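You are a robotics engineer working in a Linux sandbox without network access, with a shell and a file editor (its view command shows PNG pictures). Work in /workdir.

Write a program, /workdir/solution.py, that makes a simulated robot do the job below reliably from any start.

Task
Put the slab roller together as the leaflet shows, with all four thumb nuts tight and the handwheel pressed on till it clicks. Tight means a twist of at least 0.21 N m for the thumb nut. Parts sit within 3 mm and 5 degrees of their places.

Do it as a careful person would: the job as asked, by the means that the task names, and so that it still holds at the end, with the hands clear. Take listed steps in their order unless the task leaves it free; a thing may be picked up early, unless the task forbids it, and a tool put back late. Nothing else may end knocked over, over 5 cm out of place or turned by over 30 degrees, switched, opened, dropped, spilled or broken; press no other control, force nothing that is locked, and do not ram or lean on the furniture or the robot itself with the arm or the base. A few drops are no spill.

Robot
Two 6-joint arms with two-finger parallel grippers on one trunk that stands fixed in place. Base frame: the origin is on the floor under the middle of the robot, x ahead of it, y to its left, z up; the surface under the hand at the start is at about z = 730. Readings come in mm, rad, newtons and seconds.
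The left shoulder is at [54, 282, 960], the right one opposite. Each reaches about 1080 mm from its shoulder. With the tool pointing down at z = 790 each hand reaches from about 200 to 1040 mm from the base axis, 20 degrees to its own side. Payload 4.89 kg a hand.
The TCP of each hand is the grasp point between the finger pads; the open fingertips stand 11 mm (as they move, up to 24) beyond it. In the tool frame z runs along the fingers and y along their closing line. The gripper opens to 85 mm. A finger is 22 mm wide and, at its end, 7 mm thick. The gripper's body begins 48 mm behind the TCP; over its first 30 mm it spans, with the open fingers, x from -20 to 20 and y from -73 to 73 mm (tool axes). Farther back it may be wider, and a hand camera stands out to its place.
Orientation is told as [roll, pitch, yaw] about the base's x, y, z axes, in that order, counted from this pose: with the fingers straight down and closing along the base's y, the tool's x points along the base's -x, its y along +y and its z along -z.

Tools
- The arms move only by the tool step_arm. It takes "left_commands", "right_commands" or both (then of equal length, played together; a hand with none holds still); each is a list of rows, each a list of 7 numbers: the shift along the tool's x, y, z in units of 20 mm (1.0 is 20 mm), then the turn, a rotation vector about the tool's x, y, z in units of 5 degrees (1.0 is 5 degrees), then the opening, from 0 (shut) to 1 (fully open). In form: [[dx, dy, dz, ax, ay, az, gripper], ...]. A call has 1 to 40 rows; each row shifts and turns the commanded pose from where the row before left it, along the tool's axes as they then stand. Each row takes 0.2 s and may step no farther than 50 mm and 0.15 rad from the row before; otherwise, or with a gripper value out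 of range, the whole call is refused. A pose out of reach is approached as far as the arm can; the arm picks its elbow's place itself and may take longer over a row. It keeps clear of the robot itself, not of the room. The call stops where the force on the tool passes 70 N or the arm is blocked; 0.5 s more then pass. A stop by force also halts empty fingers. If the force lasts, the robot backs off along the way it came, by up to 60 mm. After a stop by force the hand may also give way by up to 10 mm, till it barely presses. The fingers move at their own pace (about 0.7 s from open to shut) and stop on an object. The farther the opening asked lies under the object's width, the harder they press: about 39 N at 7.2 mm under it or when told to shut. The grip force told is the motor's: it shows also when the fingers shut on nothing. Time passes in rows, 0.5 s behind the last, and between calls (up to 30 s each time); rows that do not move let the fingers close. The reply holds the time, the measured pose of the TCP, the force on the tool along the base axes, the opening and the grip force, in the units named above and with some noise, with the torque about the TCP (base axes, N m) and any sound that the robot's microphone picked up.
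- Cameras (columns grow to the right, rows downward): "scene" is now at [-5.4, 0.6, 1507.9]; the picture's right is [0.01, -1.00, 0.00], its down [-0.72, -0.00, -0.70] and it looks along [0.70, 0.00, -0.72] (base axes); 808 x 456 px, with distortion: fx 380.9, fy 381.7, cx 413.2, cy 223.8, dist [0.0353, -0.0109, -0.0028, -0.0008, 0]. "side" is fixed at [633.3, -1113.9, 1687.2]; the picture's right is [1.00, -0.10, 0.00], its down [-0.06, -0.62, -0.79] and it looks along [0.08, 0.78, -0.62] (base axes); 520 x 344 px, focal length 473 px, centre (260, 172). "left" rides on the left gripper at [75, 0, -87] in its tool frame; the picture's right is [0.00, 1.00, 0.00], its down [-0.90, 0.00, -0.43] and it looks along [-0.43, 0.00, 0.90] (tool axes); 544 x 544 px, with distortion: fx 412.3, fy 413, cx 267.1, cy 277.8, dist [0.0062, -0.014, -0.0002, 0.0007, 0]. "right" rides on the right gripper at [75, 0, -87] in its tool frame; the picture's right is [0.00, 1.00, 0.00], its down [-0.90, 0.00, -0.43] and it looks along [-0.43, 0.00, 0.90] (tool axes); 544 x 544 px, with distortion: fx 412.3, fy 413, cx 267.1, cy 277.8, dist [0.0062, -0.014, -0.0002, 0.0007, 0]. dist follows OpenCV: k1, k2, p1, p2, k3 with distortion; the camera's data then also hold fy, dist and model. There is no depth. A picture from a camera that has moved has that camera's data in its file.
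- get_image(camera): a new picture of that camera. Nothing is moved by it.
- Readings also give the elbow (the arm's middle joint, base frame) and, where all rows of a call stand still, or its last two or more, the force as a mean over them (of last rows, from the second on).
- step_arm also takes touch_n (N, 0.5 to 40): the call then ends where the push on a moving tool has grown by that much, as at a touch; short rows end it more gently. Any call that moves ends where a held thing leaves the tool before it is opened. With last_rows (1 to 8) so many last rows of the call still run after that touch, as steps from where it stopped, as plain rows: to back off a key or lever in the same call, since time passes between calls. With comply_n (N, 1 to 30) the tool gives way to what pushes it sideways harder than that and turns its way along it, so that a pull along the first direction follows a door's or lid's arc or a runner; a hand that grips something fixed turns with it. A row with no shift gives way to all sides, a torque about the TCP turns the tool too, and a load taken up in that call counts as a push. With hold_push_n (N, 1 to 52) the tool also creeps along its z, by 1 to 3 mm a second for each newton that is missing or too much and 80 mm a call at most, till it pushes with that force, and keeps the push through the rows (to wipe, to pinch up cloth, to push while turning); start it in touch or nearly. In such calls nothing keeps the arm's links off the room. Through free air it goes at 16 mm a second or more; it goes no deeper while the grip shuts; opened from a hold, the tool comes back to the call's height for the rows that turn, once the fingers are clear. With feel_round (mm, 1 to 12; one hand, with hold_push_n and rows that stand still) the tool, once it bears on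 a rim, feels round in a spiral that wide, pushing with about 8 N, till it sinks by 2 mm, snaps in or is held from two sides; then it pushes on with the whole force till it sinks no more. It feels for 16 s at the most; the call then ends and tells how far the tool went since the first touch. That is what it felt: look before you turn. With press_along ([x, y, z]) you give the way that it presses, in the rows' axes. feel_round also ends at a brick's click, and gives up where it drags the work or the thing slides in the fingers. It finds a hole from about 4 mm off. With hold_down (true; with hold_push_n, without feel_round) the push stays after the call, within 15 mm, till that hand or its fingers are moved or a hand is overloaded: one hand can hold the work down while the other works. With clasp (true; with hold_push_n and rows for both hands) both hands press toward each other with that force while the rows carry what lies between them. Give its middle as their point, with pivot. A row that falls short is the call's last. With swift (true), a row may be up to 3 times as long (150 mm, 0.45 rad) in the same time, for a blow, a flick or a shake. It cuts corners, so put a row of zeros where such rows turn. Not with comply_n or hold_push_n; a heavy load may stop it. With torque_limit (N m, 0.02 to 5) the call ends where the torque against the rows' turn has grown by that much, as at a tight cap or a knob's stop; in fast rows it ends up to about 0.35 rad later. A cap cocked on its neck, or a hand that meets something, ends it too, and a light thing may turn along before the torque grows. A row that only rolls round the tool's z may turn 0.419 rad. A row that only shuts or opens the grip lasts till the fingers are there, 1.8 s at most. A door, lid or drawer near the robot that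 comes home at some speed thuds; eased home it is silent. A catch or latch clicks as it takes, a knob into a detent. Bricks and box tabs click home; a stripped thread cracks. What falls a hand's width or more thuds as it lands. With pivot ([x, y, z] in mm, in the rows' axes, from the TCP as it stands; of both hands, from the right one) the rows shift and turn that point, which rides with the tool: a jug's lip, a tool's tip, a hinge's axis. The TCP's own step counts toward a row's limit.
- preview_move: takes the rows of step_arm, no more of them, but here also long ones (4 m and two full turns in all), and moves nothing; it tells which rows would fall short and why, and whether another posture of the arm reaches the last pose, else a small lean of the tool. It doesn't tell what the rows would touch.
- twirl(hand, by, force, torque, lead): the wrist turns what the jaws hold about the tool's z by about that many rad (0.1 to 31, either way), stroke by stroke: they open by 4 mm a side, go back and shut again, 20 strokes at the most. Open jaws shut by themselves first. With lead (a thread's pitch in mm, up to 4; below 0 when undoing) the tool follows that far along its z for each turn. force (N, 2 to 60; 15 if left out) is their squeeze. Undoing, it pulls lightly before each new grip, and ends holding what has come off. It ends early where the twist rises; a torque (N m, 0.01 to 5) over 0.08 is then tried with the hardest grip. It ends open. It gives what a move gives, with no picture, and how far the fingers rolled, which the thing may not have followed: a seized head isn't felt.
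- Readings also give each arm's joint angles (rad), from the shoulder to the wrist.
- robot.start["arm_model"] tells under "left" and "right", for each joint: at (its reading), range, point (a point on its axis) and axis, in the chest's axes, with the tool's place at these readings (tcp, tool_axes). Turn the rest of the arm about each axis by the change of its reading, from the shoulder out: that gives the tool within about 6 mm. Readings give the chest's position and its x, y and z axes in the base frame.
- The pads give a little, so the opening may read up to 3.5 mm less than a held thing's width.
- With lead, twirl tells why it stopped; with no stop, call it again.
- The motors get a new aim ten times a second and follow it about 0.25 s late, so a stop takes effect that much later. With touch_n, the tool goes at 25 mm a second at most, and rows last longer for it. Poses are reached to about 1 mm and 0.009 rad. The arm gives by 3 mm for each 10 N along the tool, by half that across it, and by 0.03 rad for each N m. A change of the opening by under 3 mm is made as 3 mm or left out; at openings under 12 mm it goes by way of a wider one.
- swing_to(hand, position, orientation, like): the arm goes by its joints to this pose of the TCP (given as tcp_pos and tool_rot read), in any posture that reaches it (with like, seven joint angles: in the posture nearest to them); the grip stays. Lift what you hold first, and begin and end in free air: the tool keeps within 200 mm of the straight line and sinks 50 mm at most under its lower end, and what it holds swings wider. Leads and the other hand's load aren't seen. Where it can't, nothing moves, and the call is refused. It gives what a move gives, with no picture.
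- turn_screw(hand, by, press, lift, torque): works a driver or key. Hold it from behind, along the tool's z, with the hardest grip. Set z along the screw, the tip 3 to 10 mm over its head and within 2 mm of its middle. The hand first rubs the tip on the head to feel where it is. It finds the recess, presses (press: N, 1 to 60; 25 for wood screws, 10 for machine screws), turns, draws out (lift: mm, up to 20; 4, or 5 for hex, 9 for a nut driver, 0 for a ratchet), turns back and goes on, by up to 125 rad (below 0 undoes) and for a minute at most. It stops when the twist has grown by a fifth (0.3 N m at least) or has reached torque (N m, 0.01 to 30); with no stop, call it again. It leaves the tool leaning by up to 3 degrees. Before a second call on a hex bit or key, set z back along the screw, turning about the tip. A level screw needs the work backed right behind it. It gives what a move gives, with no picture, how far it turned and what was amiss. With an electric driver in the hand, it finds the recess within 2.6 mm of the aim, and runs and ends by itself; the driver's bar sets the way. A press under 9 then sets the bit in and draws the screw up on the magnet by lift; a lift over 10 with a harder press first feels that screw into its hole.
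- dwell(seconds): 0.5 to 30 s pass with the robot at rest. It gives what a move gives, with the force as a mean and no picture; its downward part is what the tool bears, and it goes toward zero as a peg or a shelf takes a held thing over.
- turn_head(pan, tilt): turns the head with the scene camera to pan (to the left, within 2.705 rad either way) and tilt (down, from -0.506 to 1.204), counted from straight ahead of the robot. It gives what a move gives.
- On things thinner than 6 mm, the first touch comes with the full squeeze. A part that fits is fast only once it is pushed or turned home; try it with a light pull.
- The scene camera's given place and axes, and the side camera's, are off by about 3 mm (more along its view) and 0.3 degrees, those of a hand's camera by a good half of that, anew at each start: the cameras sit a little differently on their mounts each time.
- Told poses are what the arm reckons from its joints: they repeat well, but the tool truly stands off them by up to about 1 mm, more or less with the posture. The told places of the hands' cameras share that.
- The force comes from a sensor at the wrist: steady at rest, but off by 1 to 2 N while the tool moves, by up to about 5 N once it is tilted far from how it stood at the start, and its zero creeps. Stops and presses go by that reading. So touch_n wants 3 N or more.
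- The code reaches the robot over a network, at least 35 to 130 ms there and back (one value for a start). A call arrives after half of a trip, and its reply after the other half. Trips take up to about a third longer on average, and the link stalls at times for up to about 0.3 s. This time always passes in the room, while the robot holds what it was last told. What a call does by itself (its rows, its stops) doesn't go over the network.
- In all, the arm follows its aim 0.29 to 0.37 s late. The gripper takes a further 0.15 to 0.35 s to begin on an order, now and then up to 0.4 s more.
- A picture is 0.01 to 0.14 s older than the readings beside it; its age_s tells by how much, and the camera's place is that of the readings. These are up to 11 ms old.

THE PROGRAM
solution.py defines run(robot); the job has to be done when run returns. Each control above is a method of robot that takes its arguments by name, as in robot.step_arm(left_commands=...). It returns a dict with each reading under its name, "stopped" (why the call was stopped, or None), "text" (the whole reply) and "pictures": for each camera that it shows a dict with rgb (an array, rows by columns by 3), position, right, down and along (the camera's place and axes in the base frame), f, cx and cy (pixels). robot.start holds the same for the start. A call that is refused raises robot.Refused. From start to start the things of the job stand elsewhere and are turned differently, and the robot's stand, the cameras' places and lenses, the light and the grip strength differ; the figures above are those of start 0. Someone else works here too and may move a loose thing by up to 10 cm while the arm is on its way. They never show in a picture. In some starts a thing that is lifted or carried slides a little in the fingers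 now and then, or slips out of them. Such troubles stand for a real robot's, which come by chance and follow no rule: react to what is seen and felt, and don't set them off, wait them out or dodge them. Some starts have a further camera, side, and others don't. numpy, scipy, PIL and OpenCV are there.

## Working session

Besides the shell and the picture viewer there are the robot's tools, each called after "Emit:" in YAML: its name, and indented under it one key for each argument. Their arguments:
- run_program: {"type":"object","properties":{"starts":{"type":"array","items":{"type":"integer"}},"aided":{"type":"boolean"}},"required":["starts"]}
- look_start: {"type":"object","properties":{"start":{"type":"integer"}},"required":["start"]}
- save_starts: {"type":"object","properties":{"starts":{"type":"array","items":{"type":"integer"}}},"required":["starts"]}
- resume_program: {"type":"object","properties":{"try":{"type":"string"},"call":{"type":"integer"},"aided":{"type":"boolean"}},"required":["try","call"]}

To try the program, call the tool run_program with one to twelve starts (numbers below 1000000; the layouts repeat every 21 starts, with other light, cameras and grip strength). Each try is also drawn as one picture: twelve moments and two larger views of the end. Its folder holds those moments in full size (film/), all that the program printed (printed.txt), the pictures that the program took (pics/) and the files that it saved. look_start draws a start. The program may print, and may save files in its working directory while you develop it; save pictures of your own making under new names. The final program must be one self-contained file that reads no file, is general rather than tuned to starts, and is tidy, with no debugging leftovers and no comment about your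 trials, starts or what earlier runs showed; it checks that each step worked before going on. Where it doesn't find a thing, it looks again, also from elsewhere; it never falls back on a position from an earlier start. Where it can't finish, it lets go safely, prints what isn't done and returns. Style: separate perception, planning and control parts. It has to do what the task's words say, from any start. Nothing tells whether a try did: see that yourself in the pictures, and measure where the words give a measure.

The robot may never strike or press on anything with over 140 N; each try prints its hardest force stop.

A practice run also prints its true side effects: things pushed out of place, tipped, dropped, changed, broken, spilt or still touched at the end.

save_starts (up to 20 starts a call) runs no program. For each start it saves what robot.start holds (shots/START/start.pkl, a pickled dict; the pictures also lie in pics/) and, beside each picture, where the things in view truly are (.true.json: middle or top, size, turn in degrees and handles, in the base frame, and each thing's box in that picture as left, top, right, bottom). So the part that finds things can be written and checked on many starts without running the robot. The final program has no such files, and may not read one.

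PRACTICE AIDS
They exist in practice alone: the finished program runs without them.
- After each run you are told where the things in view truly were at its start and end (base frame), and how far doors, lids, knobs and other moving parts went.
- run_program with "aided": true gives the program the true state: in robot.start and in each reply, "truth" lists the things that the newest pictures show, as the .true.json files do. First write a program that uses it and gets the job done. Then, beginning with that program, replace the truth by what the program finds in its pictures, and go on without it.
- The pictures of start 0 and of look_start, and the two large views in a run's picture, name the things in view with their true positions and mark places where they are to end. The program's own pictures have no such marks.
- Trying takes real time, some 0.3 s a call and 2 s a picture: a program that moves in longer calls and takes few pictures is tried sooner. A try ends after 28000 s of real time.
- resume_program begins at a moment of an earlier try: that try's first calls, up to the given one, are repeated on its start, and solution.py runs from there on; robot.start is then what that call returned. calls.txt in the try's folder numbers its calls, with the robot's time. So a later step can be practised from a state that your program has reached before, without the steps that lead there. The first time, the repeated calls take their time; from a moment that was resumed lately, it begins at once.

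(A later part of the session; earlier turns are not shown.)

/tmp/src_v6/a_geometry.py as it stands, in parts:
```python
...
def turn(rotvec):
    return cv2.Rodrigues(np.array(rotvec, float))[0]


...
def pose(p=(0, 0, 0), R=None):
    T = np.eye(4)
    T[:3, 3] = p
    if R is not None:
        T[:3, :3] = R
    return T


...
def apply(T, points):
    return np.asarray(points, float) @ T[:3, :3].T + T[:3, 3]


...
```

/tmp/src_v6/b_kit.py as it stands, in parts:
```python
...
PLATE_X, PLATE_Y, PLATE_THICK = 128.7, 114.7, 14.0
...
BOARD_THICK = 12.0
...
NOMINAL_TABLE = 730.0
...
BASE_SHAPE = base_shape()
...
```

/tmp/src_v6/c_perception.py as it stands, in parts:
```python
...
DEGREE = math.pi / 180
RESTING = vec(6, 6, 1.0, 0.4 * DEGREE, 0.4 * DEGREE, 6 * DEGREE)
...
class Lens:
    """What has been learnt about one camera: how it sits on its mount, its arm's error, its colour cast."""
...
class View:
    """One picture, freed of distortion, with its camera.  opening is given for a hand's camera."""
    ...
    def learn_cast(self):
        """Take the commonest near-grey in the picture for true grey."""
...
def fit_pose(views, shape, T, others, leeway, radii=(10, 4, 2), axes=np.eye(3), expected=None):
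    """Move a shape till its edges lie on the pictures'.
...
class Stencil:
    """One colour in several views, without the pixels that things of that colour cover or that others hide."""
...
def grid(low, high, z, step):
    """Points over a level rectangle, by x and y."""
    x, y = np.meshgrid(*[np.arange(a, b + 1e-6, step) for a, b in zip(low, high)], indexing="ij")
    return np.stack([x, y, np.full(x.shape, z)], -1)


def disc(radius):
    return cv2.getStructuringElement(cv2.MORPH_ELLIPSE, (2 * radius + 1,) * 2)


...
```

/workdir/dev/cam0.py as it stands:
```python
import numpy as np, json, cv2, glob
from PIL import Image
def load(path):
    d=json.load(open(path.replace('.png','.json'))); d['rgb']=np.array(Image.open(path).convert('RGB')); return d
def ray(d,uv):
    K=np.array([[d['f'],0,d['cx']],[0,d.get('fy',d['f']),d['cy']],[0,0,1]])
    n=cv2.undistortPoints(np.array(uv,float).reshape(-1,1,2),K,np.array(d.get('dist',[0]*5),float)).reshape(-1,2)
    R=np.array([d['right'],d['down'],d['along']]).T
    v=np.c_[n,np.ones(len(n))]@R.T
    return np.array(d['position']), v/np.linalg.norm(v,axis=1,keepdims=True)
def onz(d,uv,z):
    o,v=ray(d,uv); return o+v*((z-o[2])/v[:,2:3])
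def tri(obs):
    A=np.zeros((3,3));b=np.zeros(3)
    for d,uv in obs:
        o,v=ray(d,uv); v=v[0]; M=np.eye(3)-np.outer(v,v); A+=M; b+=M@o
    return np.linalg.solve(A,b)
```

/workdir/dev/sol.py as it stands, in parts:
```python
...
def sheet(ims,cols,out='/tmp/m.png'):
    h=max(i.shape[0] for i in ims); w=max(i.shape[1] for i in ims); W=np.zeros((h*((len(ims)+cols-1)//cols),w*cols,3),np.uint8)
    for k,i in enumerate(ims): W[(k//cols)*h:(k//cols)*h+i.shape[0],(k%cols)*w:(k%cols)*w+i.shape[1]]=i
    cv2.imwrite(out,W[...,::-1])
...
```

```bash
cd /workdir && cat src/f_control.py src/g_job.py
```

```text
# =====================================================================================
# Control: the arms, and the job's steps with their checks.
# =====================================================================================


class Trouble(Exception):
    """A step did not work out.  Near place, if one is given, things may not be as they were thought to be."""

    def __init__(self, what, place=None):
        super().__init__(what)
        self.place = place


class Arm:
    """One arm.  It keeps track of the commanded pose, since the rows count from there."""

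    def __init__(self, robot, side):
        self.robot, self.side, self.sign = robot, side, 1 if side == "left" else -1
        self.kinematics = Kinematics(robot.start, side)
        self.lens, self.bias = Lens(), np.zeros(3)
        self.read(robot.start)
        self.aim, self.grip, self.parked = self.tcp, min(self.opening, FULL_OPENING), False
        self.plan, self.held = None, None  # while it holds a part: the plan for it, and its pose in the tool's frame

    @property
    def tcp(self):
        return shifted(self.told, self.bias)

    @property
    def part(self):
        return None if self.plan is None else self.plan.part

    def read(self, reply):
        self.reply, self.stopped = reply, reply["stopped"] or ""
        self.told = pose(reply[f"{self.side}_tcp_pos"],
                         Rotation.from_euler("xyz", reply[f"{self.side}_tool_rot"]).as_matrix() @ TOOL_DOWN)
        self.force, self.opening = vec(*reply[f"{self.side}_wrist_force"]), reply[f"{self.side}_opening"]

    def call(self, name, **arguments):
        try:
            self.read(getattr(self.robot, name)(**arguments))
        except self.robot.Refused as refusal:
            raise Trouble(f"a move was refused: {refusal}") from refusal

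    def heard(self, *sounds):
        return any(sound in str(self.reply.get("heard")) for sound in sounds)

    def look(self):
        view = View(self.robot.get_image(camera=self.side)["pictures"][self.side], self.lens, self.opening)
        change = view.tool[:3, 3] - self.tcp[:3, 3]
        self.bias, self.aim = self.bias + change, shifted(self.aim, change)
        return view

    def play(self, poses, **options):
        """Step through the poses, one row each; tells whether all rows ran."""
        for first in range(0, len(poses), 40):
            ahead = poses[first:first + 40]
            steps = [inverse(A) @ B for A, B in zip([self.aim] + ahead, ahead)]
            rows = [[*(step[:3, 3] / 20).tolist(), *(turn_of(step[:3, :3]) / (5 * DEGREE)).tolist(),
                     float(self.grip / FULL_OPENING)] for step in steps]
            self.call("step_arm", **{f"{self.side}_commands": rows}, **options)
            self.aim = self.aim_after(ahead, options)
            note_call(self, ahead[-1], options)
            if self.plan is not None and self.opening < 4:
                part, self.part.T, self.plan = self.part, None, None
                raise Trouble(f"the {part.kind.name} has left the fingers", self.tcp[:3, 3])
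            if self.stopped:
                return False
        return True

    def aim_after(self, poses, options):
        """The commanded pose after a call that was to run through the poses."""
        if "comply_n" in options or (self.stopped and "row's line" not in self.stopped):
            return self.tcp
        if "hold_push_n" in options:
            return pose(self.tcp[:3, 3], poses[-1][:3, :3])
        if self.stopped:
            return nearest_on([self.aim] + poses, self.tcp[:3, 3])
        if np.linalg.norm(self.force) > 9:
            return poses[-1]
        distance, angle = gap(self.tcp, poses[-1])
        return nudged(poses[-1], offset_from(self.tcp, poses[-1]) * (1 if distance > 4 or angle > 0.03 else 0.3))

    def move(self, goal, speed=FAST, **options):
        return self.play(between(self.aim, goal, speed), **options)

    def push(self, by, speed=SLOW, **options):
        return self.move(shifted(self.aim, by), speed, **options)

    def settle(self, goal, within=0.5):
        """Go to a pose nearby, and make up for what the joints leave over."""
        self.move(goal, GENTLE)
        for _ in range(4):
            error = offset_from(goal, self.tcp)
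            distance = np.linalg.norm(error[:3] * (1, 1, 0.4))
            if self.stopped or distance > 12 or (distance < within and np.linalg.norm(error[3:]) < 0.008):
                break
            self.move(nudged(self.aim, 0.75 * error), GENTLE)
        if gap(self.tcp, goal)[0] > 6:
            self.aim = self.tcp
            raise Trouble(f"the {self.side} hand does not get to its place")

    def jaws(self, opening):
        if abs(opening - self.grip) > 1:
            self.grip = float(min(opening, FULL_OPENING))
            self.play([self.aim])

    def twirl(self, by, torque, lead):
        """Turn what is between the jaws; tells how far the fingers rolled."""
        self.call("twirl", hand=self.side, by=by, force=20.0, torque=torque, lead=lead)
        self.aim, self.grip = self.tcp, self.opening
        note_call(self, self.aim, {"twirl": self.reply.get("fingers rolled")})
        return float(self.reply.get("fingers rolled", 0.0))


SURVEY = (((-10, 290, -14), 0, 480), ((40, 0, 0), -90, 430), ((0, 300, -14), 50, 430))
LOOK_BACK = 68.0
NUT_TWIST = 0.4  # N m, well over what counts as tight
MOST_PRESS = 29.0  # N; more would shove the whole machine
PATIENCE = 14


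class Job:
    """The steps of the leaflet, each with its checks."""

    def __init__(self, robot):
        self.robot, self.world, self.scene_lens = robot, None, Lens()
        self.arms = [Arm(robot, side) for side in ("left", "right")]
        self.doubts, self.searches = [], 0

    # ---- Getting about ----------------------------------------------------------------

    def travel(self, arm, goal):
        """Move through free air; the other arm first gets out of the way."""
        for other in self.arms:
            if other is not arm:
                self.park(other)
        arm.parked = False
        self.follow_route(arm, goal)

    def follow_route(self, arm, goal):
        """Go slowly and feel for a touch where the way is narrow, and where a part is brought down."""
        load = None if arm.part is None else (arm.part.kind.shape, arm.held)
        up, across, down = plan_route(Room(self.world, arm.part), arm, arm.aim, goal, arm.opening, load)
        legs = [leg for leg in (up, across, down._replace(narrow=down.narrow or load is not None)) if leg.poses]
        for narrow, group in itertools.groupby(legs, key=lambda leg: leg.narrow):
            if not arm.play([T for leg in group for T in leg.poses], **({"touch_n": 9} if narrow else {})):
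                raise Trouble(f"a move was stopped ({arm.stopped})", arm.tcp[:3, 3])

    def park(self, arm):
        if not arm.parked:
            self.follow_route(arm, tool_pose(PARK * (1, arm.sign, 1)))
            arm.parked = True

    def back_off(self, arm, distance):
        arm.push(plan_retreat(Room(self.world), arm, distance), GENTLE)

    def reach_in(self, arm, tool):
        """Bring the open fingers to a part along their own line, feeling for anything in the way."""
        self.travel(arm, tool @ pose(-Z * 35))
        arm.settle(tool @ pose(-Z * 35), 1.0)
        if not arm.push(tool[:3, 3] - arm.tcp[:3, 3], touch_n=6):
            self.back_off(arm, 40)
            raise Trouble("the fingers met something", tool[:3, 3])

    # ---- Looking ----------------------------------------------------------------------

    def look_at(self, arm, points, wanted, opening=FULL_OPENING, part=None, unlike=()):
        """A view of the points in a list, which is empty if the hand cannot get to see them."""
        T = plan_look(Room(self.world, part), arm, points, wanted, max(opening, arm.opening), unlike)
        if T is None:
            return []
        self.travel(arm, T)
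        arm.jaws(opening)
        return [arm.look()]

    def look_around(self, arm, sights):
        views = []
        for target, yaw, distance in sights:
            target = apply(self.world.site, vec(*target) * (1, arm.sign, 1))
            views += self.look_at(arm, target[None], look_pose(target, arm.sign * yaw * DEGREE, distance))
        return views

    def overview(self):
        """The head's view and the base's pose in it; the head turns if the base does not show."""
        for head in (None, (0.0, 0.8), (0.35, 0.65), (-0.35, 0.65), (0.0, 0.5)):
            if head is not None:
                self.robot.turn_head(pan=head[0], tilt=head[1])
            view = View(self.robot.get_image(camera="scene")["pictures"]["scene"], self.scene_lens)
            view.learn_cast()
            base = find_base([view])
            if base is not None:
                return view, base
        raise Trouble("the base is not to be seen")

    def survey(self):
        """Find the base, learn how the cameras sit, and find the parts."""
        for arm in self.arms:
            above = shifted(arm.aim, Z * max(0, PARK[2] - arm.aim[2, 3]))
            arm.grip, arm.parked = FULL_OPENING, True
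            arm.play(between(arm.aim, above, FAST) + between(above, tool_pose(PARK * (1, arm.sign, 1)), FAST))
        scene, rough = self.overview()
        self.world = World(rough, find_board(scene, [scene], rough, []), None)
        views, bases = [], []
        for arm in self.arms:
            own = self.look_around(arm, SURVEY)
            if not own:
                raise Trouble(f"the {arm.side} hand cannot get to see the board")
            own[0].learn_cast()
            bases.append(calibrate(own, bases[0] if bases else rough))
            views += own
        base = levelled(np.mean(bases, 0))
        for lens, seen in zip([arm.lens for arm in self.arms] + [self.scene_lens], bases + [rough]):
            lens.offset = (base - seen)[:3, 3]
        board = find_board(scene, views, base, [(BASE_SHAPE, base)])
        self.world = World(base, board, find_leaflet(scene, views, base, board))
        self.world.find_all(views)
        for _ in range(2):
            if self.world.missing():
                self.search_everywhere()
            for part in self.world.parts:
                if part.doubtful:
                    self.search_near(part.T[:3, 3])
        self.world.add_stands()
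        note("survey", base[:3, 3], [part.kind.name for part in self.world.missing()])

    def search_near(self, place):
        """Look again around a place where things are not as they were thought to be."""
        arm = min(self.arms, key=lambda arm: np.linalg.norm(arm.kinematics.shoulder - place) + 150 * arm.parked)
        target, views = vec(*place[:2], self.world.ground(place) + 20), []
        for yaw in (0, -70 * arm.sign):
            views += self.look_at(arm, target[None], look_pose(target, yaw * DEGREE, 360),
                                  unlike=[view.tool for view in views])
        self.world.update(views, place)

    def search_everywhere(self):
        """Look over the whole table again, each time from other sides."""
        self.searches += 1
        sights = [((x + 110 * (self.searches % 2), y, z), wrap(yaw + 40 * self.searches, 180), distance)
                  for (x, y, z), yaw, distance in SURVEY]
        self.world.update([view for arm in self.arms for view in self.look_around(arm, sights)])

    def inspect(self, plan):
        """Look at a part from close by, and from a second side where it lies oddly or shows poorly."""
        part, kind, expected, world = plan.part, plan.part.kind, plan.part.T, self.world
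        points, others, views = apply(part.T, probes(kind)[0]), world.things(part), []
        for _ in range(2):
            views += self.look_at(plan.arm, points, plan.take.tool @ pose(-Z * LOOK_BACK), plan.take.opening, part,
                                  [view.tool for view in views])
            if not views:
                raise Trouble(f"the hand cannot get to see the {kind.name}")
            score, T = world.examine(world.stencil(views, kind, others), kind, part.T, others)
            note("close look", kind.name, round(score, 2), offset_from(kind.nearest(T, part.T), part.T) * (1, 1, 1, 57, 57, 57))
            if score < HOPELESS or (score > SURE and kind.rest_of(T) == 0):
                break
        part.seen(T, score)
        if part.doubtful:
            world.rummage(views, part, T[:3, 3], 45.0)
        if part.T is None or gap(part.T, expected)[0] > 15:
            raise Trouble(f"the {kind.name} is not where it was", expected[:3, 3])
        part.T = kind.nearest(part.T, expected)

    def confirm(self, arm, part, seat, proud):
        """See that a part is in its seat, or stands out of it by proud; where in doubt, from a second side too."""
        kind, world, views = part.kind, self.world, [arm.look()]
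        place = part.T = shifted(world.base @ seat, -world.way_in(kind) * proud)
        world.track_base(views)
        T = world.sight_at_seat(views, part, seat, [proud])
        if T is None or not world.sits(kind, T, seat, proud):
            for _ in range(2):
                views += self.look_at(arm, apply(place, probes(kind)[0]), look_pose(place[:3, 3], 0, 220), part=part,
                                      unlike=[view.tool for view in views])
            world.track_base(views)
            T = world.sight_at_seat(views, part, seat, np.arange(0, kind.entry + 4, 7))
        world.place(part, T, seat)
        if T is None or not world.sits(kind, T, seat, proud):
            raise Trouble(f"the {kind.name} is not in its seat", place[:3, 3] if T is None else None)

    # ---- Taking and laying down -------------------------------------------------------

    def take(self, plan):
        arm, part, grip, kind = plan.arm, plan.part, plan.grip, plan.part.kind
        try:
            self.inspect(plan)
            stance = plan_take(Room(self.world, part), arm, grip, take_options(arm, part, grip), np.inf)
            if stance is None:
                raise Trouble(f"the {kind.name} cannot be taken that way")
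            arm.jaws(stance.opening)
            self.reach_in(arm, stance.tool)
            held = inverse(arm.tcp) @ kind.nearest(part.T, arm.tcp @ inverse(grip.G))
            arm.jaws(0)
            if not -4 < arm.opening - grip.width < 5:
                arm.jaws(stance.opening)
                self.back_off(arm, 40)
                raise Trouble(f"the fingers missed the {kind.name}", part.T[:3, 3])
        except Trouble:
            part.failures.append(plan.take.tool)
            raise
        arm.plan, arm.held = plan._replace(take=stance), inverse(grip.G)
        arm.held[[0, 2], 3] = held[[0, 2], 3]
        arm.push(Z * 25, 8.0)

    def let_go(self, arm, opening):
        arm.part.T, arm.plan = arm.tcp @ arm.held, None
        arm.jaws(opening)
        self.back_off(arm, LOOK_BACK)

    def lay_down(self, arm, stance):
        self.travel(arm, shifted(stance.tool, Z * 20))
        arm.settle(shifted(stance.tool, Z * 20), 2.0)
        arm.push(-Z * 21, touch_n=4)
        part = arm.part
        self.let_go(arm, stance.opening)
        part.T = self.world.settled(part.kind, part.T)

    # ---- Fitting ----------------------------------------------------------------------

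    def line_up(self, plan):
        """Bring the held part before its seat; gives the tool's pose that has it in the seat."""
        arm, kind, world = plan.arm, plan.part.kind, self.world
        way = world.way_in(kind)
        goal = kind.nearest(world.base @ plan.seat, plan.put.tool @ arm.held) @ inverse(arm.held)
        self.travel(arm, shifted(goal, -way * (kind.entry + 12)))
        view = arm.look()
        arm.held = sight_held(view, kind, arm.held, world.things(arm.part))
        if not world.track_base([view], arm.part, [(kind.shape, view.tool @ arm.held)]):
            raise Trouble("the base is not where it was", world.base[:3, 3])
        goal = kind.nearest(world.base @ plan.seat, arm.tcp @ arm.held) @ inverse(arm.held)
        end = shifted(goal, Z * plan.put.short)
        if (not -4 < arm.opening - plan.grip.width < 2 or arm.kinematics.stretch(end) > 0.996
                or Room(world, arm.part).arm_clearance(arm, end, arm.opening, ROOMY) < -0.5):
            raise Trouble(f"the {kind.name} has shifted too far in the fingers")
        arm.settle(shifted(goal, -way * (kind.entry + 3)))
        return goal

    def slide_in(self, plan, goal, feel):
        """Push the held part gently to its seat and tell how far it is left short.

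        Where the part butts, the hand feels round; without feel, only once the part has entered.
        """
        arm, kind, short = plan.arm, plan.part.kind, plan.put.short
        way = self.world.way_in(kind)

        def left():
            return (goal - arm.tcp)[:3, 3] @ way

        for touch in (6, 9, 9, 9, 9):
            before = left()
            arm.push(way * (before - short - kind.proud + (0 if short else 1.5)), touch_n=touch, comply_n=3)
            note("left", round(left(), 1), "aside", (arm.tcp - goal)[:3, 3])
            stuck = left() > before - 3
            if left() < short + kind.proud + 2 or (stuck and not feel and left() > kind.entry - 5):
                break
            if stuck:
                arm.play([arm.aim] * 2, hold_push_n=8, feel_round=4, press_along=(way @ arm.tcp[:3, :3]).tolist())
        return left()

    def mount(self, plan):
        arm, kind = plan.arm, plan.part.kind
        for attempt in range(3):
            left = self.slide_in(plan, self.line_up(plan), feel=attempt > 0)
            if left < plan.put.short + kind.proud + 4:
                self.let_go(arm, plan.put.opening)
                return self.confirm(arm, plan.part, plan.seat, kind.proud)
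            arm.push(-self.world.way_in(kind) * (kind.entry + 12 - left), GENTLE)
        raise Trouble(f"the {kind.name} does not go in", arm.tcp[:3, 3])

    def get_ready(self, part, tools, opening):
        """Choose an arm and one of the tool poses for work on a part, and set the jaws for it."""
        chosen = plan_fastening(self.world, self.arms, part, tools, opening)
        if chosen is None:
            raise Trouble(f"no hand gets at the {part.kind.name}", part.T[:3, 3])
        arm, tool = chosen
        self.travel(arm, tool @ pose(-Z * LOOK_BACK))
        arm.jaws(opening)
        return arm, tool

    def tighten(self, nut):
        """Run a nut down its stud till the twist has risen."""
        grip, floor = upright_grip(NUT), (self.world.base @ nut.seat)[2, 3]
        arm, tool = self.get_ready(nut, np.array(NUT.alike(nut.T)) @ grip.G, grip.width + 13)
        self.reach_in(arm, tool)
        high = nut.T[2, 3] - floor
        for _ in range(5):
            high -= arm.twirl(31.0, NUT_TWIST, THREAD_PITCH) * THREAD_PITCH / (2 * math.pi)
            tight = "torque asked" in arm.stopped
            arm.jaws(grip.width + 13)
            if tight:
                break
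            upright = turned(arm.aim, swing(arm.aim[:3, 2], -Z))[:3, :3]
            arm.settle(pose(tool[:3, 3] + Z * (floor + max(high, 1.0) - nut.T[2, 3]), upright), 0.8)
        self.back_off(arm, LOOK_BACK)
        self.confirm(arm, nut, nut.seat, 0.0)
        if not tight:
            raise Trouble("a thumb nut does not get tight")
        nut.fast = True

    def press_on(self, wheel):
        """Press on the wheel's hub with the shut fingertips till it clicks."""
        way = self.world.way_in(WHEEL)
        arm, tool = self.get_ready(wheel, [pressing_pose(wheel.T, way)], 0.0)
        self.travel(arm, shifted(tool, -way * 14))
        arm.push(way * 20, touch_n=5)
        for _ in range(16):
            if arm.heard("snap", "click") or -arm.force @ way > MOST_PRESS:
                break
            arm.push(way * (1.5 if -arm.force @ way < MOST_PRESS - 8 else 0.8))
        clicked = arm.heard("snap", "click")
        arm.move(shifted(tool, -way * 20), GENTLE)
        if not clicked:
            raise Trouble("the handwheel does not click", wheel.T[:3, 3])
        wheel.fast = True
        self.centre(wheel)

    def centre(self, wheel):
        """The press has shifted the roller within its play: draw it back by the wheel's rim."""
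        grip, place = upright_grip(WHEEL), self.world.base @ wheel.seat
        arm, tool = self.get_ready(wheel, np.array(WHEEL.alike(place)) @ grip.G, grip.width + 14)
        self.world.track_base([arm.look()])
        self.reach_in(arm, self.world.base @ wheel.seat @ inverse(place) @ tool)
        arm.jaws(0)
        arm.jaws(grip.width + 14)
        self.back_off(arm, LOOK_BACK)
        self.confirm(arm, wheel, wheel.seat, 0.0)

    # ---- The whole job ----------------------------------------------------------------

    def advance(self, kind, seat):
        """Do the next thing that a seat needs."""
        world = self.world
        if world.occupant(seat) is not None:
            return (self.tighten if kind is NUT else self.press_on)(world.occupant(seat))
        if not world.loose(kind):
            return self.search_everywhere()
        plan = plan_next(world, self.arms, kind, seat)
        if plan is None:
            raise Trouble(f"no hand can take the {kind.name}", world.loose(kind)[0].T[:3, 3])
        note_plan(plan)
        self.take(plan)
        if plan.seat is not None:
            return self.mount(plan)
        self.lay_down(plan.arm, plan.put)
        plan.part.regrips += 1

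    def recover(self):
        """Put back what a hand still holds, and look again wherever things went otherwise than planned."""
        for arm in self.arms:
            if arm.plan is not None:
                self.lay_down(arm, arm.plan.take)
        while self.doubts:
            self.search_near(self.doubts.pop())
            if self.world.missing():
                self.search_everywhere()

    def assemble(self):
        attempts = collections.Counter()
        while self.world.open_steps():
            kind, seat = self.world.open_steps()[0]
            attempts[id(seat)] += 1
            if attempts[id(seat)] > PATIENCE:
                raise Trouble(f"the {kind.name} could not be fitted")
            try:
                self.recover()
                self.advance(*self.world.open_steps()[0])
                note_state(self)
            except Trouble as trouble:
                print("Trying again:", trouble)
                note("TROUBLE", trouble)
                self.doubts += [] if trouble.place is None else [trouble.place]

    def withdraw(self):
        """Empty the hands and take them clear of the work."""
        for arm in self.arms:
            try:
                if arm.plan is not None:
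                    self.lay_down(arm, arm.plan.take)
                self.park(arm)
            except Trouble as trouble:
                print(f"The {arm.side} hand is not clear:", trouble)


def run(robot):
    job = Job(robot)
    try:
        job.survey()
        note_state(job)
        job.assemble()
        print("Done: the slab roller is together.")
    except Trouble as trouble:
        steps = STEPS if job.world is None else [kind for kind, _ in job.world.open_steps()]
        print(f"Stopped: {trouble}. Not done:", ", ".join(kind.name for kind in steps))
    job.withdraw()
```

```bash
cd /workdir && ls runs/017_start57 runs/017_start57/pics; cat runs/017_start57/printed.txt | head -20; cat dev/sol.py; cat dev/t_base.py; for s in 39 40 43 54; do echo $s $(grep -c "torque asked" runs/017_start$s/log.txt) $(grep -c "snap" runs/017_start$s/log.txt); done
```

```text
runs/017_start57:
calls.txt
film
film.png
log.txt
pics
printed.txt
solution.py

runs/017_start57/pics:
000_left.json
000_left.png
000_right.json
000_right.png
000_scene.json
000_scene.png
000_side.json
000_side.png
004_scene.json
004_scene.png
006_scene.json
006_scene.png
008_scene.json
008_scene.png
010_scene.json
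010_scene.png
012_scene.json
012_scene.png
Stopped: the base is not to be seen. Not done: lower bearing block, plain roller, gap block, driven roller, bearing cap, thumb nut, feed roller, guard bar, handwheel
import glob as _g, sys, json, pickle, time, os
for _f in sorted(_g.glob('/workdir/src/[a-y]_*.py')): exec(compile(open(_f).read(),_f,'exec'))
import glob
VERB=[0]
def note(*a):
    if VERB[0]: print(*a)
from cam0 import load
np.set_printoptions(precision=2,suppress=True,linewidth=200)
KINDS={k.name:k for k in STEPS}
def truth(i):
    seen={}
    for f in sorted(glob.glob(f'/workdir/shots/{i}/pics/*.true.json')):
        for t in json.load(open(f))['things']: seen[(t['name'],tuple(t['centre']))]=t
    out=[]
    for (n,c),t in seen.items():
        c=vec(*c); R=np.eye(3)
        if 'block' in n or 'cap' in n or 'guard' in n: R=turn(Z*math.radians(t['yaw']+90))
        if 'cap' in n: c[2]=762
        if 'gap' in n: c[2]=767.5
        if 'driven' in n: c[1]+=20.5
        if 'nut' in n: R=turn(Y*math.radians(t['tilt']))
        out.append((KINDS[n],pose(c,R),t))
    b=[T for n,T,t in out if n is PLAIN][0][:3,3]+(149,259.7,-8)
    return out,b
def draw(view,things,others=(),s=1.0,col=(0,255,0),im=None):
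    im=cv2.resize(view.rgb,None,fx=s,fy=s,interpolation=cv2.INTER_CUBIC) if im is None else im
    for sh,T in things:
        P=apply(T,sh.edges(apply(inverse(T),view.T[:3,3]))[0]); ok=view.sees(P,[(sh,T)]+list(others))
        for u in view.project(P[ok])[0]: cv2.circle(im,tuple(((u+0.5)*s-0.5).round().astype(int)),1 if s>1.2 else 0,col,-1)
    return im
def sheet(ims,cols,out='/tmp/m.png'):
    h=max(i.shape[0] for i in ims); w=max(i.shape[1] for i in ims); W=np.zeros((h*((len(ims)+cols-1)//cols),w*cols,3),np.uint8)
    for k,i in enumerate(ims): W[(k//cols)*h:(k//cols)*h+i.shape[0],(k%cols)*w:(k%cols)*w+i.shape[1]]=i
    cv2.imwrite(out,W[...,::-1])
def note_call(*a): pass
def note_plan(*a): pass
def note_state(*a): pass
_SHAPES = {'base': BASE_SHAPE, 'leaflet': LEAFLET_SHAPE, **{k.name: k.stand for k in STEPS if k.stand is not None}}
def world_from(s):
    w = World(s['base'], s['board'], None); w.fixtures = [(_SHAPES[k], T) for k, T in s['fixtures']]
    w.site = s.get('site', s['base'])
    for p, d in zip(w.parts, s['parts']):
        vars(p).update(d); p.score = d.get("score", 1.5 if d.get("sure", True) else 1.1)
        if p.seat is not None: p.seat = min(p.kind.seats, key=lambda q: gap(q, p.seat)[0]); p.fast = d.get('fast', True)
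    return w
def recall(run, n):
    """The view, world and record of look number n of a run."""
    d = pickle.load(open(f'/workdir/runs/{run}/look{n:04d}.pkl', 'rb')); lens = Lens(); vars(lens).update(d['state']['arms'][d['side'] == 'right']['lens'])
    fs = [f for f in glob.glob(f'/workdir/runs/{run}/pics/*_{d["side"]}.json') if np.abs(np.array(json.load(open(f))['position']) - d['told'][:3, 3]).max() < 0.06]
    return View(load(sorted(fs)[0].replace('.json', '.png')), lens, d['opening']), world_from(d['state']), d
class FakeArm:
    def __init__(s,start,side):
        s.side=side; s.kinematics=Kinematics(start,side); s.parked=False; s.tcp=tool_pose((380,540 if side=='left' else -540,1080))
def arms_from(d): return [FakeArm(d['state']['start'],k) for k in ('left','right')]
def show(P,W):
    if P is None: return 'None'
    g=P.grip; return f'{P.part.kind.name[:9]:9} {"seat" if P.seat is not None else "REST"} {P.arm.side[0]} c{P.cost:.1f} g{g.cost:.1f} take {P.take.cost:.1f} l{lean_of(P.take.tool)/DEGREE:.0f} o{P.take.opening-g.width:.0f} put {P.put.cost:.1f} l{lean_of(P.put.tool)/DEGREE:.0f} s{P.put.short} from {(P.part.T[:3,3]-W.base[:3,3]).round()} to {((P.put.tool@inverse(g.G))[:3,3]-W.base[:3,3]).round()}'
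from sol import *
ims=[]
for i in range(20):
    s=pickle.load(open(f'/workdir/shots/{i}/start.pkl','rb')); tr,b=truth(i); t0=time.time()
    v=View(s['pictures']['scene'],Lens()); v.learn_cast(); B=find_base([v]); t1=time.time()
    if B is None: print(i,'none'); continue
    hv=[]; out=[]
    for side in ('left','right'):
        h=View(s['pictures'][side],Lens(),85.); h.learn_cast(); hv.append(h)
        B2,sh=calibrate([h],B,[]); out+= [B2[:3,3]-b,round(sh,2),h.lens.mount[:3,3]]
    bd=find_board(v,hv,B2,[(BASE_SHAPE,B2)]); lf=find_leaflet(v,B2,bd)
    print(i,B[:3,3]-b,np.degrees(turn_of(B[:3,:3])),*out,bd.ravel().round(),'%.1f %.1f'%(t1-t0,time.time()-t1))
    ims.append(draw(v,[(BASE_SHAPE,B),(slab((*bd[0],-26),(*bd[1],-14)),B2)]+([(LEAFLET_SHAPE,lf)] if lf is not None else []))[30:330,160:640])
sheet(ims,4)
39 4 1
40 4 1
43 4 1
54 4 1
```

```bash
cd /workdir && ls shots | head -50; ls shots | wc -l; ls shots/$(ls shots | head -1); cat dev/crops.py; cat dev/lg.sh dev/ev.sh; nproc
```

```text
0
1
10
11
12
13
14
15
16
17
18
19
2
3
4
5
6
7
8
9
20
pics
start.pkl
from sol import *
def looks(run): return sorted(int(f[-8:-4]) for f in glob.glob(f'/workdir/runs/{run}/look*.pkl'))
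def crop(view, p, mm=30, size=220, things=(), others=(), gain=None):
    uv, depth = view.project(np.array(p, float)); r = mm * view.focal[0] / depth; s = size / (2 * r)
    M = np.array([[s, 0, size / 2 - s * uv[0]], [0, s, size / 2 - s * uv[1]]]); im = cv2.warpAffine(view.rgb, M, (size, size), flags=cv2.INTER_CUBIC)
    if gain: im = (255 * (im / 255.) ** gain).astype(np.uint8)
    for sh, T in things:
        P = apply(T, sh.edges(apply(inverse(T), view.T[:3, 3]))[0]); ok = view.sees(P, [(sh, T)] + list(others))
        for u in view.project(P[ok])[0]: cv2.circle(im, tuple((M @ np.r_[u, 1]).round().astype(int)), 1, (0, 255, 0), -1)
    return im
def near_looks(run, p, within=200):
    out = []
    for n in looks(run):
        d = pickle.load(open(f'/workdir/runs/{run}/look{n:04d}.pkl', 'rb'))
        q = apply(inverse(d['told']), np.array(p, float))
        if np.linalg.norm(q) < within and q[2] > 0 and np.abs(q[:2] / q[2]).max() < 0.55: out.append(n)
    return out
def label(im, t): cv2.putText(im, str(t), (3, 14), 0, 0.5, (255, 255, 0), 1); return im
#!/bin/bash
# lg.sh RUN FROM TO : compact log lines between two call numbers
awk -v a=$2 -v b=$3 '/^#/{n=substr($1,2)+0} n>=a && n<=b' /workdir/runs/$1/log.txt | sed 's/stopped in row/ROW/; s/the force on the tool changed by as much as was asked.*/touch/; s/; the commanded pose is now the measured one//; s/e\[0. 0. 0.\] r\[0. 0. 0.\] //; s/  */ /g; s/\[ /[/g' | cut -c1-${4:-230}
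#!/bin/bash
# ev.sh RUN FROM TO [width]: events only
awk -v a=$2 -v b=$3 '/^#/{n=substr($1,2)+0} n>=a && n<=b && !/^#/ {print n, $0}' /workdir/runs/$1/log.txt | grep -v "STATE\| review \|at seat .* 0.[0-4][0-9]* [0-9.]* \[\|find .* 0\.[0-7][0-9]* \[" | sed 's/  */ /g; s/\[ /[/g; s/lower bearing block/lower/; s/thumb nut/nut/; s/ real .*//; s/; the commanded.*//; s/the force on the tool changed by as much as was asked/touch/' | cut -c1-${4:-130}
2
```

View /workdir/runs/017_start57/pics/004_scene.png

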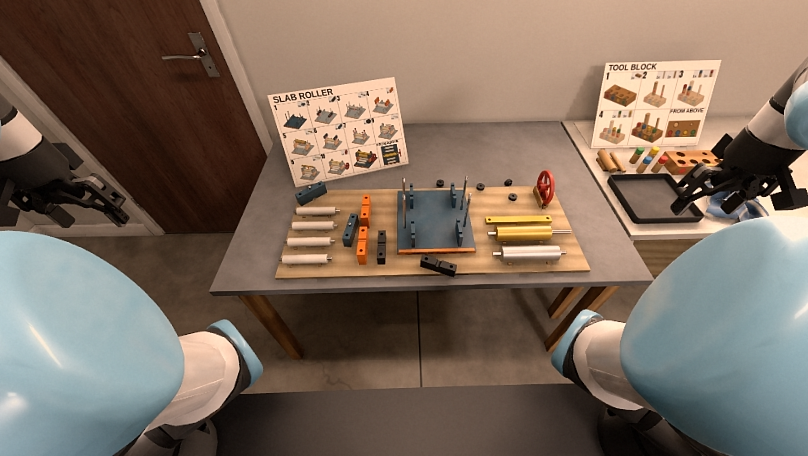

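```bash
cd /workdir/dev && cat > t_fb.py <<'EOF'
from sol import *
def dbg(f):
    v=View(load(f),Lens()); v.learn_cast(); print(f, v.lens.cast)
    views=[v]
    cells = grid((250, -700), (1150, 700), NOMINAL_TABLE + BOARD_THICK + PLATE_THICK, 3)
    sh=Stencil(views, "blue").share(cells[:, :, None])
    blue = (sh > 0.45).astype(np.uint8)
    blue2 = cv2.morphologyEx(cv2.morphologyEx(blue, cv2.MORPH_CLOSE, disc(4)), cv2.MORPH_OPEN, disc(15))
    count, labels = cv2.connectedComponents(blue2)
    orange = Stencil(views, "orange")
    strip = np.c_[np.full(20, 3 - PLATE_X), np.linspace(-100, 100, 20), np.zeros(20)]
    for label in range(1, count):
        middle, size, angle = cv2.minAreaRect(cells[labels == label][:, :2].astype(np.float32))
        print(middle,size,angle, size[0] + size[1] - 2 * (PLATE_X + PLATE_Y))
        for quarter in range(4):
            T = pose((*middle, cells[0, 0, 2]), turn(Z * (angle * DEGREE + quarter * math.pi / 2)))
            T, share = fit_pose(views, BASE_SHAPE, T, [], RESTING * (1, 1, 2, 0.5, 0.5, 0.5), (4, 3, 2))
            print(quarter, T[:3,3], share, orange.share(apply(T, strip)[None])[0])
    return [np.dstack([np.uint8(np.clip(sh,0,1)*255)[::-1,::-1]]*3), np.dstack([blue2[::-1,::-1]*255]*3)]
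ims=[]
for f in sys.argv[1:]: ims+=dbg(f)
sheet(ims,2)
EOF
python t_fb.py ../runs/017_start57/pics/004_scene.png ../runs/017_start57/pics/010_scene.png
```

```text
../runs/017_start57/pics/004_scene.png [-0.05  0.  ]
../runs/017_start57/pics/010_scene.png [-0.02  0.02]
```

Emit:
save_starts:
  starts: [1000,1001,1002,1003,1004,1005,1006,1007,1008,1009,1010,1011,1012,1013,1014,1015,1016,1017,1018,1019]

```text
shots/1000: start.pkl, pics/000_scene.true.json, pics/000_right.true.json, pics/000_left.true.json, pics/000_side.true.json
shots/1001: start.pkl, pics/000_scene.true.json, pics/000_right.true.json, pics/000_left.true.json, pics/000_side.true.json
shots/1002: start.pkl, pics/000_scene.true.json, pics/000_right.true.json, pics/000_left.true.json, pics/000_side.true.json
shots/1003: start.pkl, pics/000_scene.true.json, pics/000_right.true.json, pics/000_left.true.json, pics/000_side.true.json
shots/1004: start.pkl, pics/000_scene.true.json, pics/000_right.true.json, pics/000_left.true.json, pics/000_side.true.json
shots/1005: start.pkl, pics/000_scene.true.json, pics/000_right.true.json, pics/000_left.true.json, pics/000_side.true.json
shots/1006: start.pkl, pics/000_scene.true.json, pics/000_right.true.json, pics/000_left.true.json, pics/000_side.true.json
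shots/1007: start.pkl, pics/000_scene.true.json, pics/000_right.true.json, pics/000_left.true.json, pics/000_side.true.json
shots/1008: start.pkl, pics/000_scene.true.json, pics/000_right.true.json, pics/000_left.true.json, pics/000_side.true.json
shots/1009: start.pkl, pics/000_scene.true.json, pics/000_right.true.json, pics/000_left.true.json, pics/000_side.true.json
shots/1010: start.pkl, pics/000_scene.true.json, pics/000_right.true.json, pics/000_left.true.json, pics/000_side.true.json
shots/1011: start.pkl, pics/000_scene.true.json, pics/000_right.true.json, pics/000_left.true.json, pics/000_side.true.json
shots/1012: start.pkl, pics/000_scene.true.json, pics/000_right.true.json, pics/000_left.true.json, pics/000_side.true.json
shots/1013: start.pkl, pics/000_scene.true.json, pics/000_right.true.json, pics/000_left.true.json, pics/000_side.true.json
shots/1014: start.pkl, pics/000_scene.true.json, pics/000_right.true.json, pics/000_left.true.json, pics/000_side.true.json
shots/1015: start.pkl, pics/000_scene.true.json, pics/000_right.true.json, pics/000_left.true.json, pics/000_side.true.json
shots/1016: start.pkl, pics/000_scene.true.json, pics/000_right.true.json, pics/000_left.true.json, pics/000_side.true.json
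shots/1017: start.pkl, pics/000_scene.true.json, pics/000_right.true.json, pics/000_left.true.json, pics/000_side.true.json
shots/1018: start.pkl, pics/000_scene.true.json, pics/000_right.true.json, pics/000_left.true.json, pics/000_side.true.json
shots/1019: start.pkl, pics/000_scene.true.json, pics/000_right.true.json, pics/000_left.true.json, pics/000_side.true.json
```

Emit:
save_starts:
  starts: [1020,1021,1022,1023,1024,1025,1026,1027,1028,1029,1030,1031,1032,1033,1034,1035,1036,1037,1038,1039]

```text
shots/1020: start.pkl, pics/000_scene.true.json, pics/000_right.true.json, pics/000_left.true.json, pics/000_side.true.json
shots/1021: start.pkl, pics/000_scene.true.json, pics/000_right.true.json, pics/000_left.true.json, pics/000_side.true.json
shots/1022: start.pkl, pics/000_scene.true.json, pics/000_right.true.json, pics/000_left.true.json, pics/000_side.true.json
shots/1023: start.pkl, pics/000_scene.true.json, pics/000_right.true.json, pics/000_left.true.json, pics/000_side.true.json
shots/1024: start.pkl, pics/000_scene.true.json, pics/000_right.true.json, pics/000_left.true.json, pics/000_side.true.json
shots/1025: start.pkl, pics/000_scene.true.json, pics/000_right.true.json, pics/000_left.true.json, pics/000_side.true.json
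shots/1026: start.pkl, pics/000_scene.true.json, pics/000_right.true.json, pics/000_left.true.json, pics/000_side.true.json
shots/1027: start.pkl, pics/000_scene.true.json, pics/000_right.true.json, pics/000_left.true.json, pics/000_side.true.json
shots/1028: start.pkl, pics/000_scene.true.json, pics/000_right.true.json, pics/000_left.true.json, pics/000_side.true.json
shots/1029: start.pkl, pics/000_scene.true.json, pics/000_right.true.json, pics/000_left.true.json, pics/000_side.true.json
shots/1030: start.pkl, pics/000_scene.true.json, pics/000_right.true.json, pics/000_left.true.json, pics/000_side.true.json
shots/1031: start.pkl, pics/000_scene.true.json, pics/000_right.true.json, pics/000_left.true.json, pics/000_side.true.json
shots/1032: start.pkl, pics/000_scene.true.json, pics/000_right.true.json, pics/000_left.true.json, pics/000_side.true.json
shots/1033: start.pkl, pics/000_scene.true.json, pics/000_right.true.json, pics/000_left.true.json, pics/000_side.true.json
shots/1034: start.pkl, pics/000_scene.true.json, pics/000_right.true.json, pics/000_left.true.json, pics/000_side.true.json
shots/1035: start.pkl, pics/000_scene.true.json, pics/000_right.true.json, pics/000_left.true.json, pics/000_side.true.json
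shots/1036: start.pkl, pics/000_scene.true.json, pics/000_right.true.json, pics/000_left.true.json, pics/000_side.true.json
shots/1037: start.pkl, pics/000_scene.true.json, pics/000_right.true.json, pics/000_left.true.json, pics/000_side.true.json
shots/1038: start.pkl, pics/000_scene.true.json, pics/000_right.true.json, pics/000_left.true.json, pics/000_side.true.json
shots/1039: start.pkl, pics/000_scene.true.json, pics/000_right.true.json, pics/000_left.true.json, pics/000_side.true.json
```

Emit:
save_starts:
  starts: [1040,1041,1042,1043,1044,1045,1046,1047,1048,1049,1050,1051,1052,1053,1054,1055,1056,1057,1058,1059]

```text
shots/1040: start.pkl, pics/000_scene.true.json, pics/000_right.true.json, pics/000_left.true.json, pics/000_side.true.json
shots/1041: start.pkl, pics/000_scene.true.json, pics/000_right.true.json, pics/000_left.true.json, pics/000_side.true.json
shots/1042: start.pkl, pics/000_scene.true.json, pics/000_right.true.json, pics/000_left.true.json, pics/000_side.true.json
shots/1043: start.pkl, pics/000_scene.true.json, pics/000_right.true.json, pics/000_left.true.json, pics/000_side.true.json
shots/1044: start.pkl, pics/000_scene.true.json, pics/000_right.true.json, pics/000_left.true.json, pics/000_side.true.json
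shots/1045: start.pkl, pics/000_scene.true.json, pics/000_right.true.json, pics/000_left.true.json, pics/000_side.true.json
shots/1046: start.pkl, pics/000_scene.true.json, pics/000_right.true.json, pics/000_left.true.json, pics/000_side.true.json
shots/1047: start.pkl, pics/000_scene.true.json, pics/000_right.true.json, pics/000_left.true.json, pics/000_side.true.json
shots/1048: start.pkl, pics/000_scene.true.json, pics/000_right.true.json, pics/000_left.true.json, pics/000_side.true.json
shots/1049: start.pkl, pics/000_scene.true.json, pics/000_right.true.json, pics/000_left.true.json, pics/000_side.true.json
shots/1050: start.pkl, pics/000_scene.true.json, pics/000_right.true.json, pics/000_left.true.json, pics/000_side.true.json
shots/1051: start.pkl, pics/000_scene.true.json, pics/000_right.true.json, pics/000_left.true.json, pics/000_side.true.json
shots/1052: start.pkl, pics/000_scene.true.json, pics/000_right.true.json, pics/000_left.true.json, pics/000_side.true.json
shots/1053: start.pkl, pics/000_scene.true.json, pics/000_right.true.json, pics/000_left.true.json, pics/000_side.true.json
shots/1054: start.pkl, pics/000_scene.true.json, pics/000_right.true.json, pics/000_left.true.json, pics/000_side.true.json
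shots/1055: start.pkl, pics/000_scene.true.json, pics/000_right.true.json, pics/000_left.true.json, pics/000_side.true.json
shots/1056: start.pkl, pics/000_scene.true.json, pics/000_right.true.json, pics/000_left.true.json, pics/000_side.true.json
shots/1057: start.pkl, pics/000_scene.true.json, pics/000_right.true.json, pics/000_left.true.json, pics/000_side.true.json
shots/1058: start.pkl, pics/000_scene.true.json, pics/000_right.true.json, pics/000_left.true.json, pics/000_side.true.json
shots/1059: start.pkl, pics/000_scene.true.json, pics/000_right.true.json, pics/000_left.true.json, pics/000_side.true.json
```

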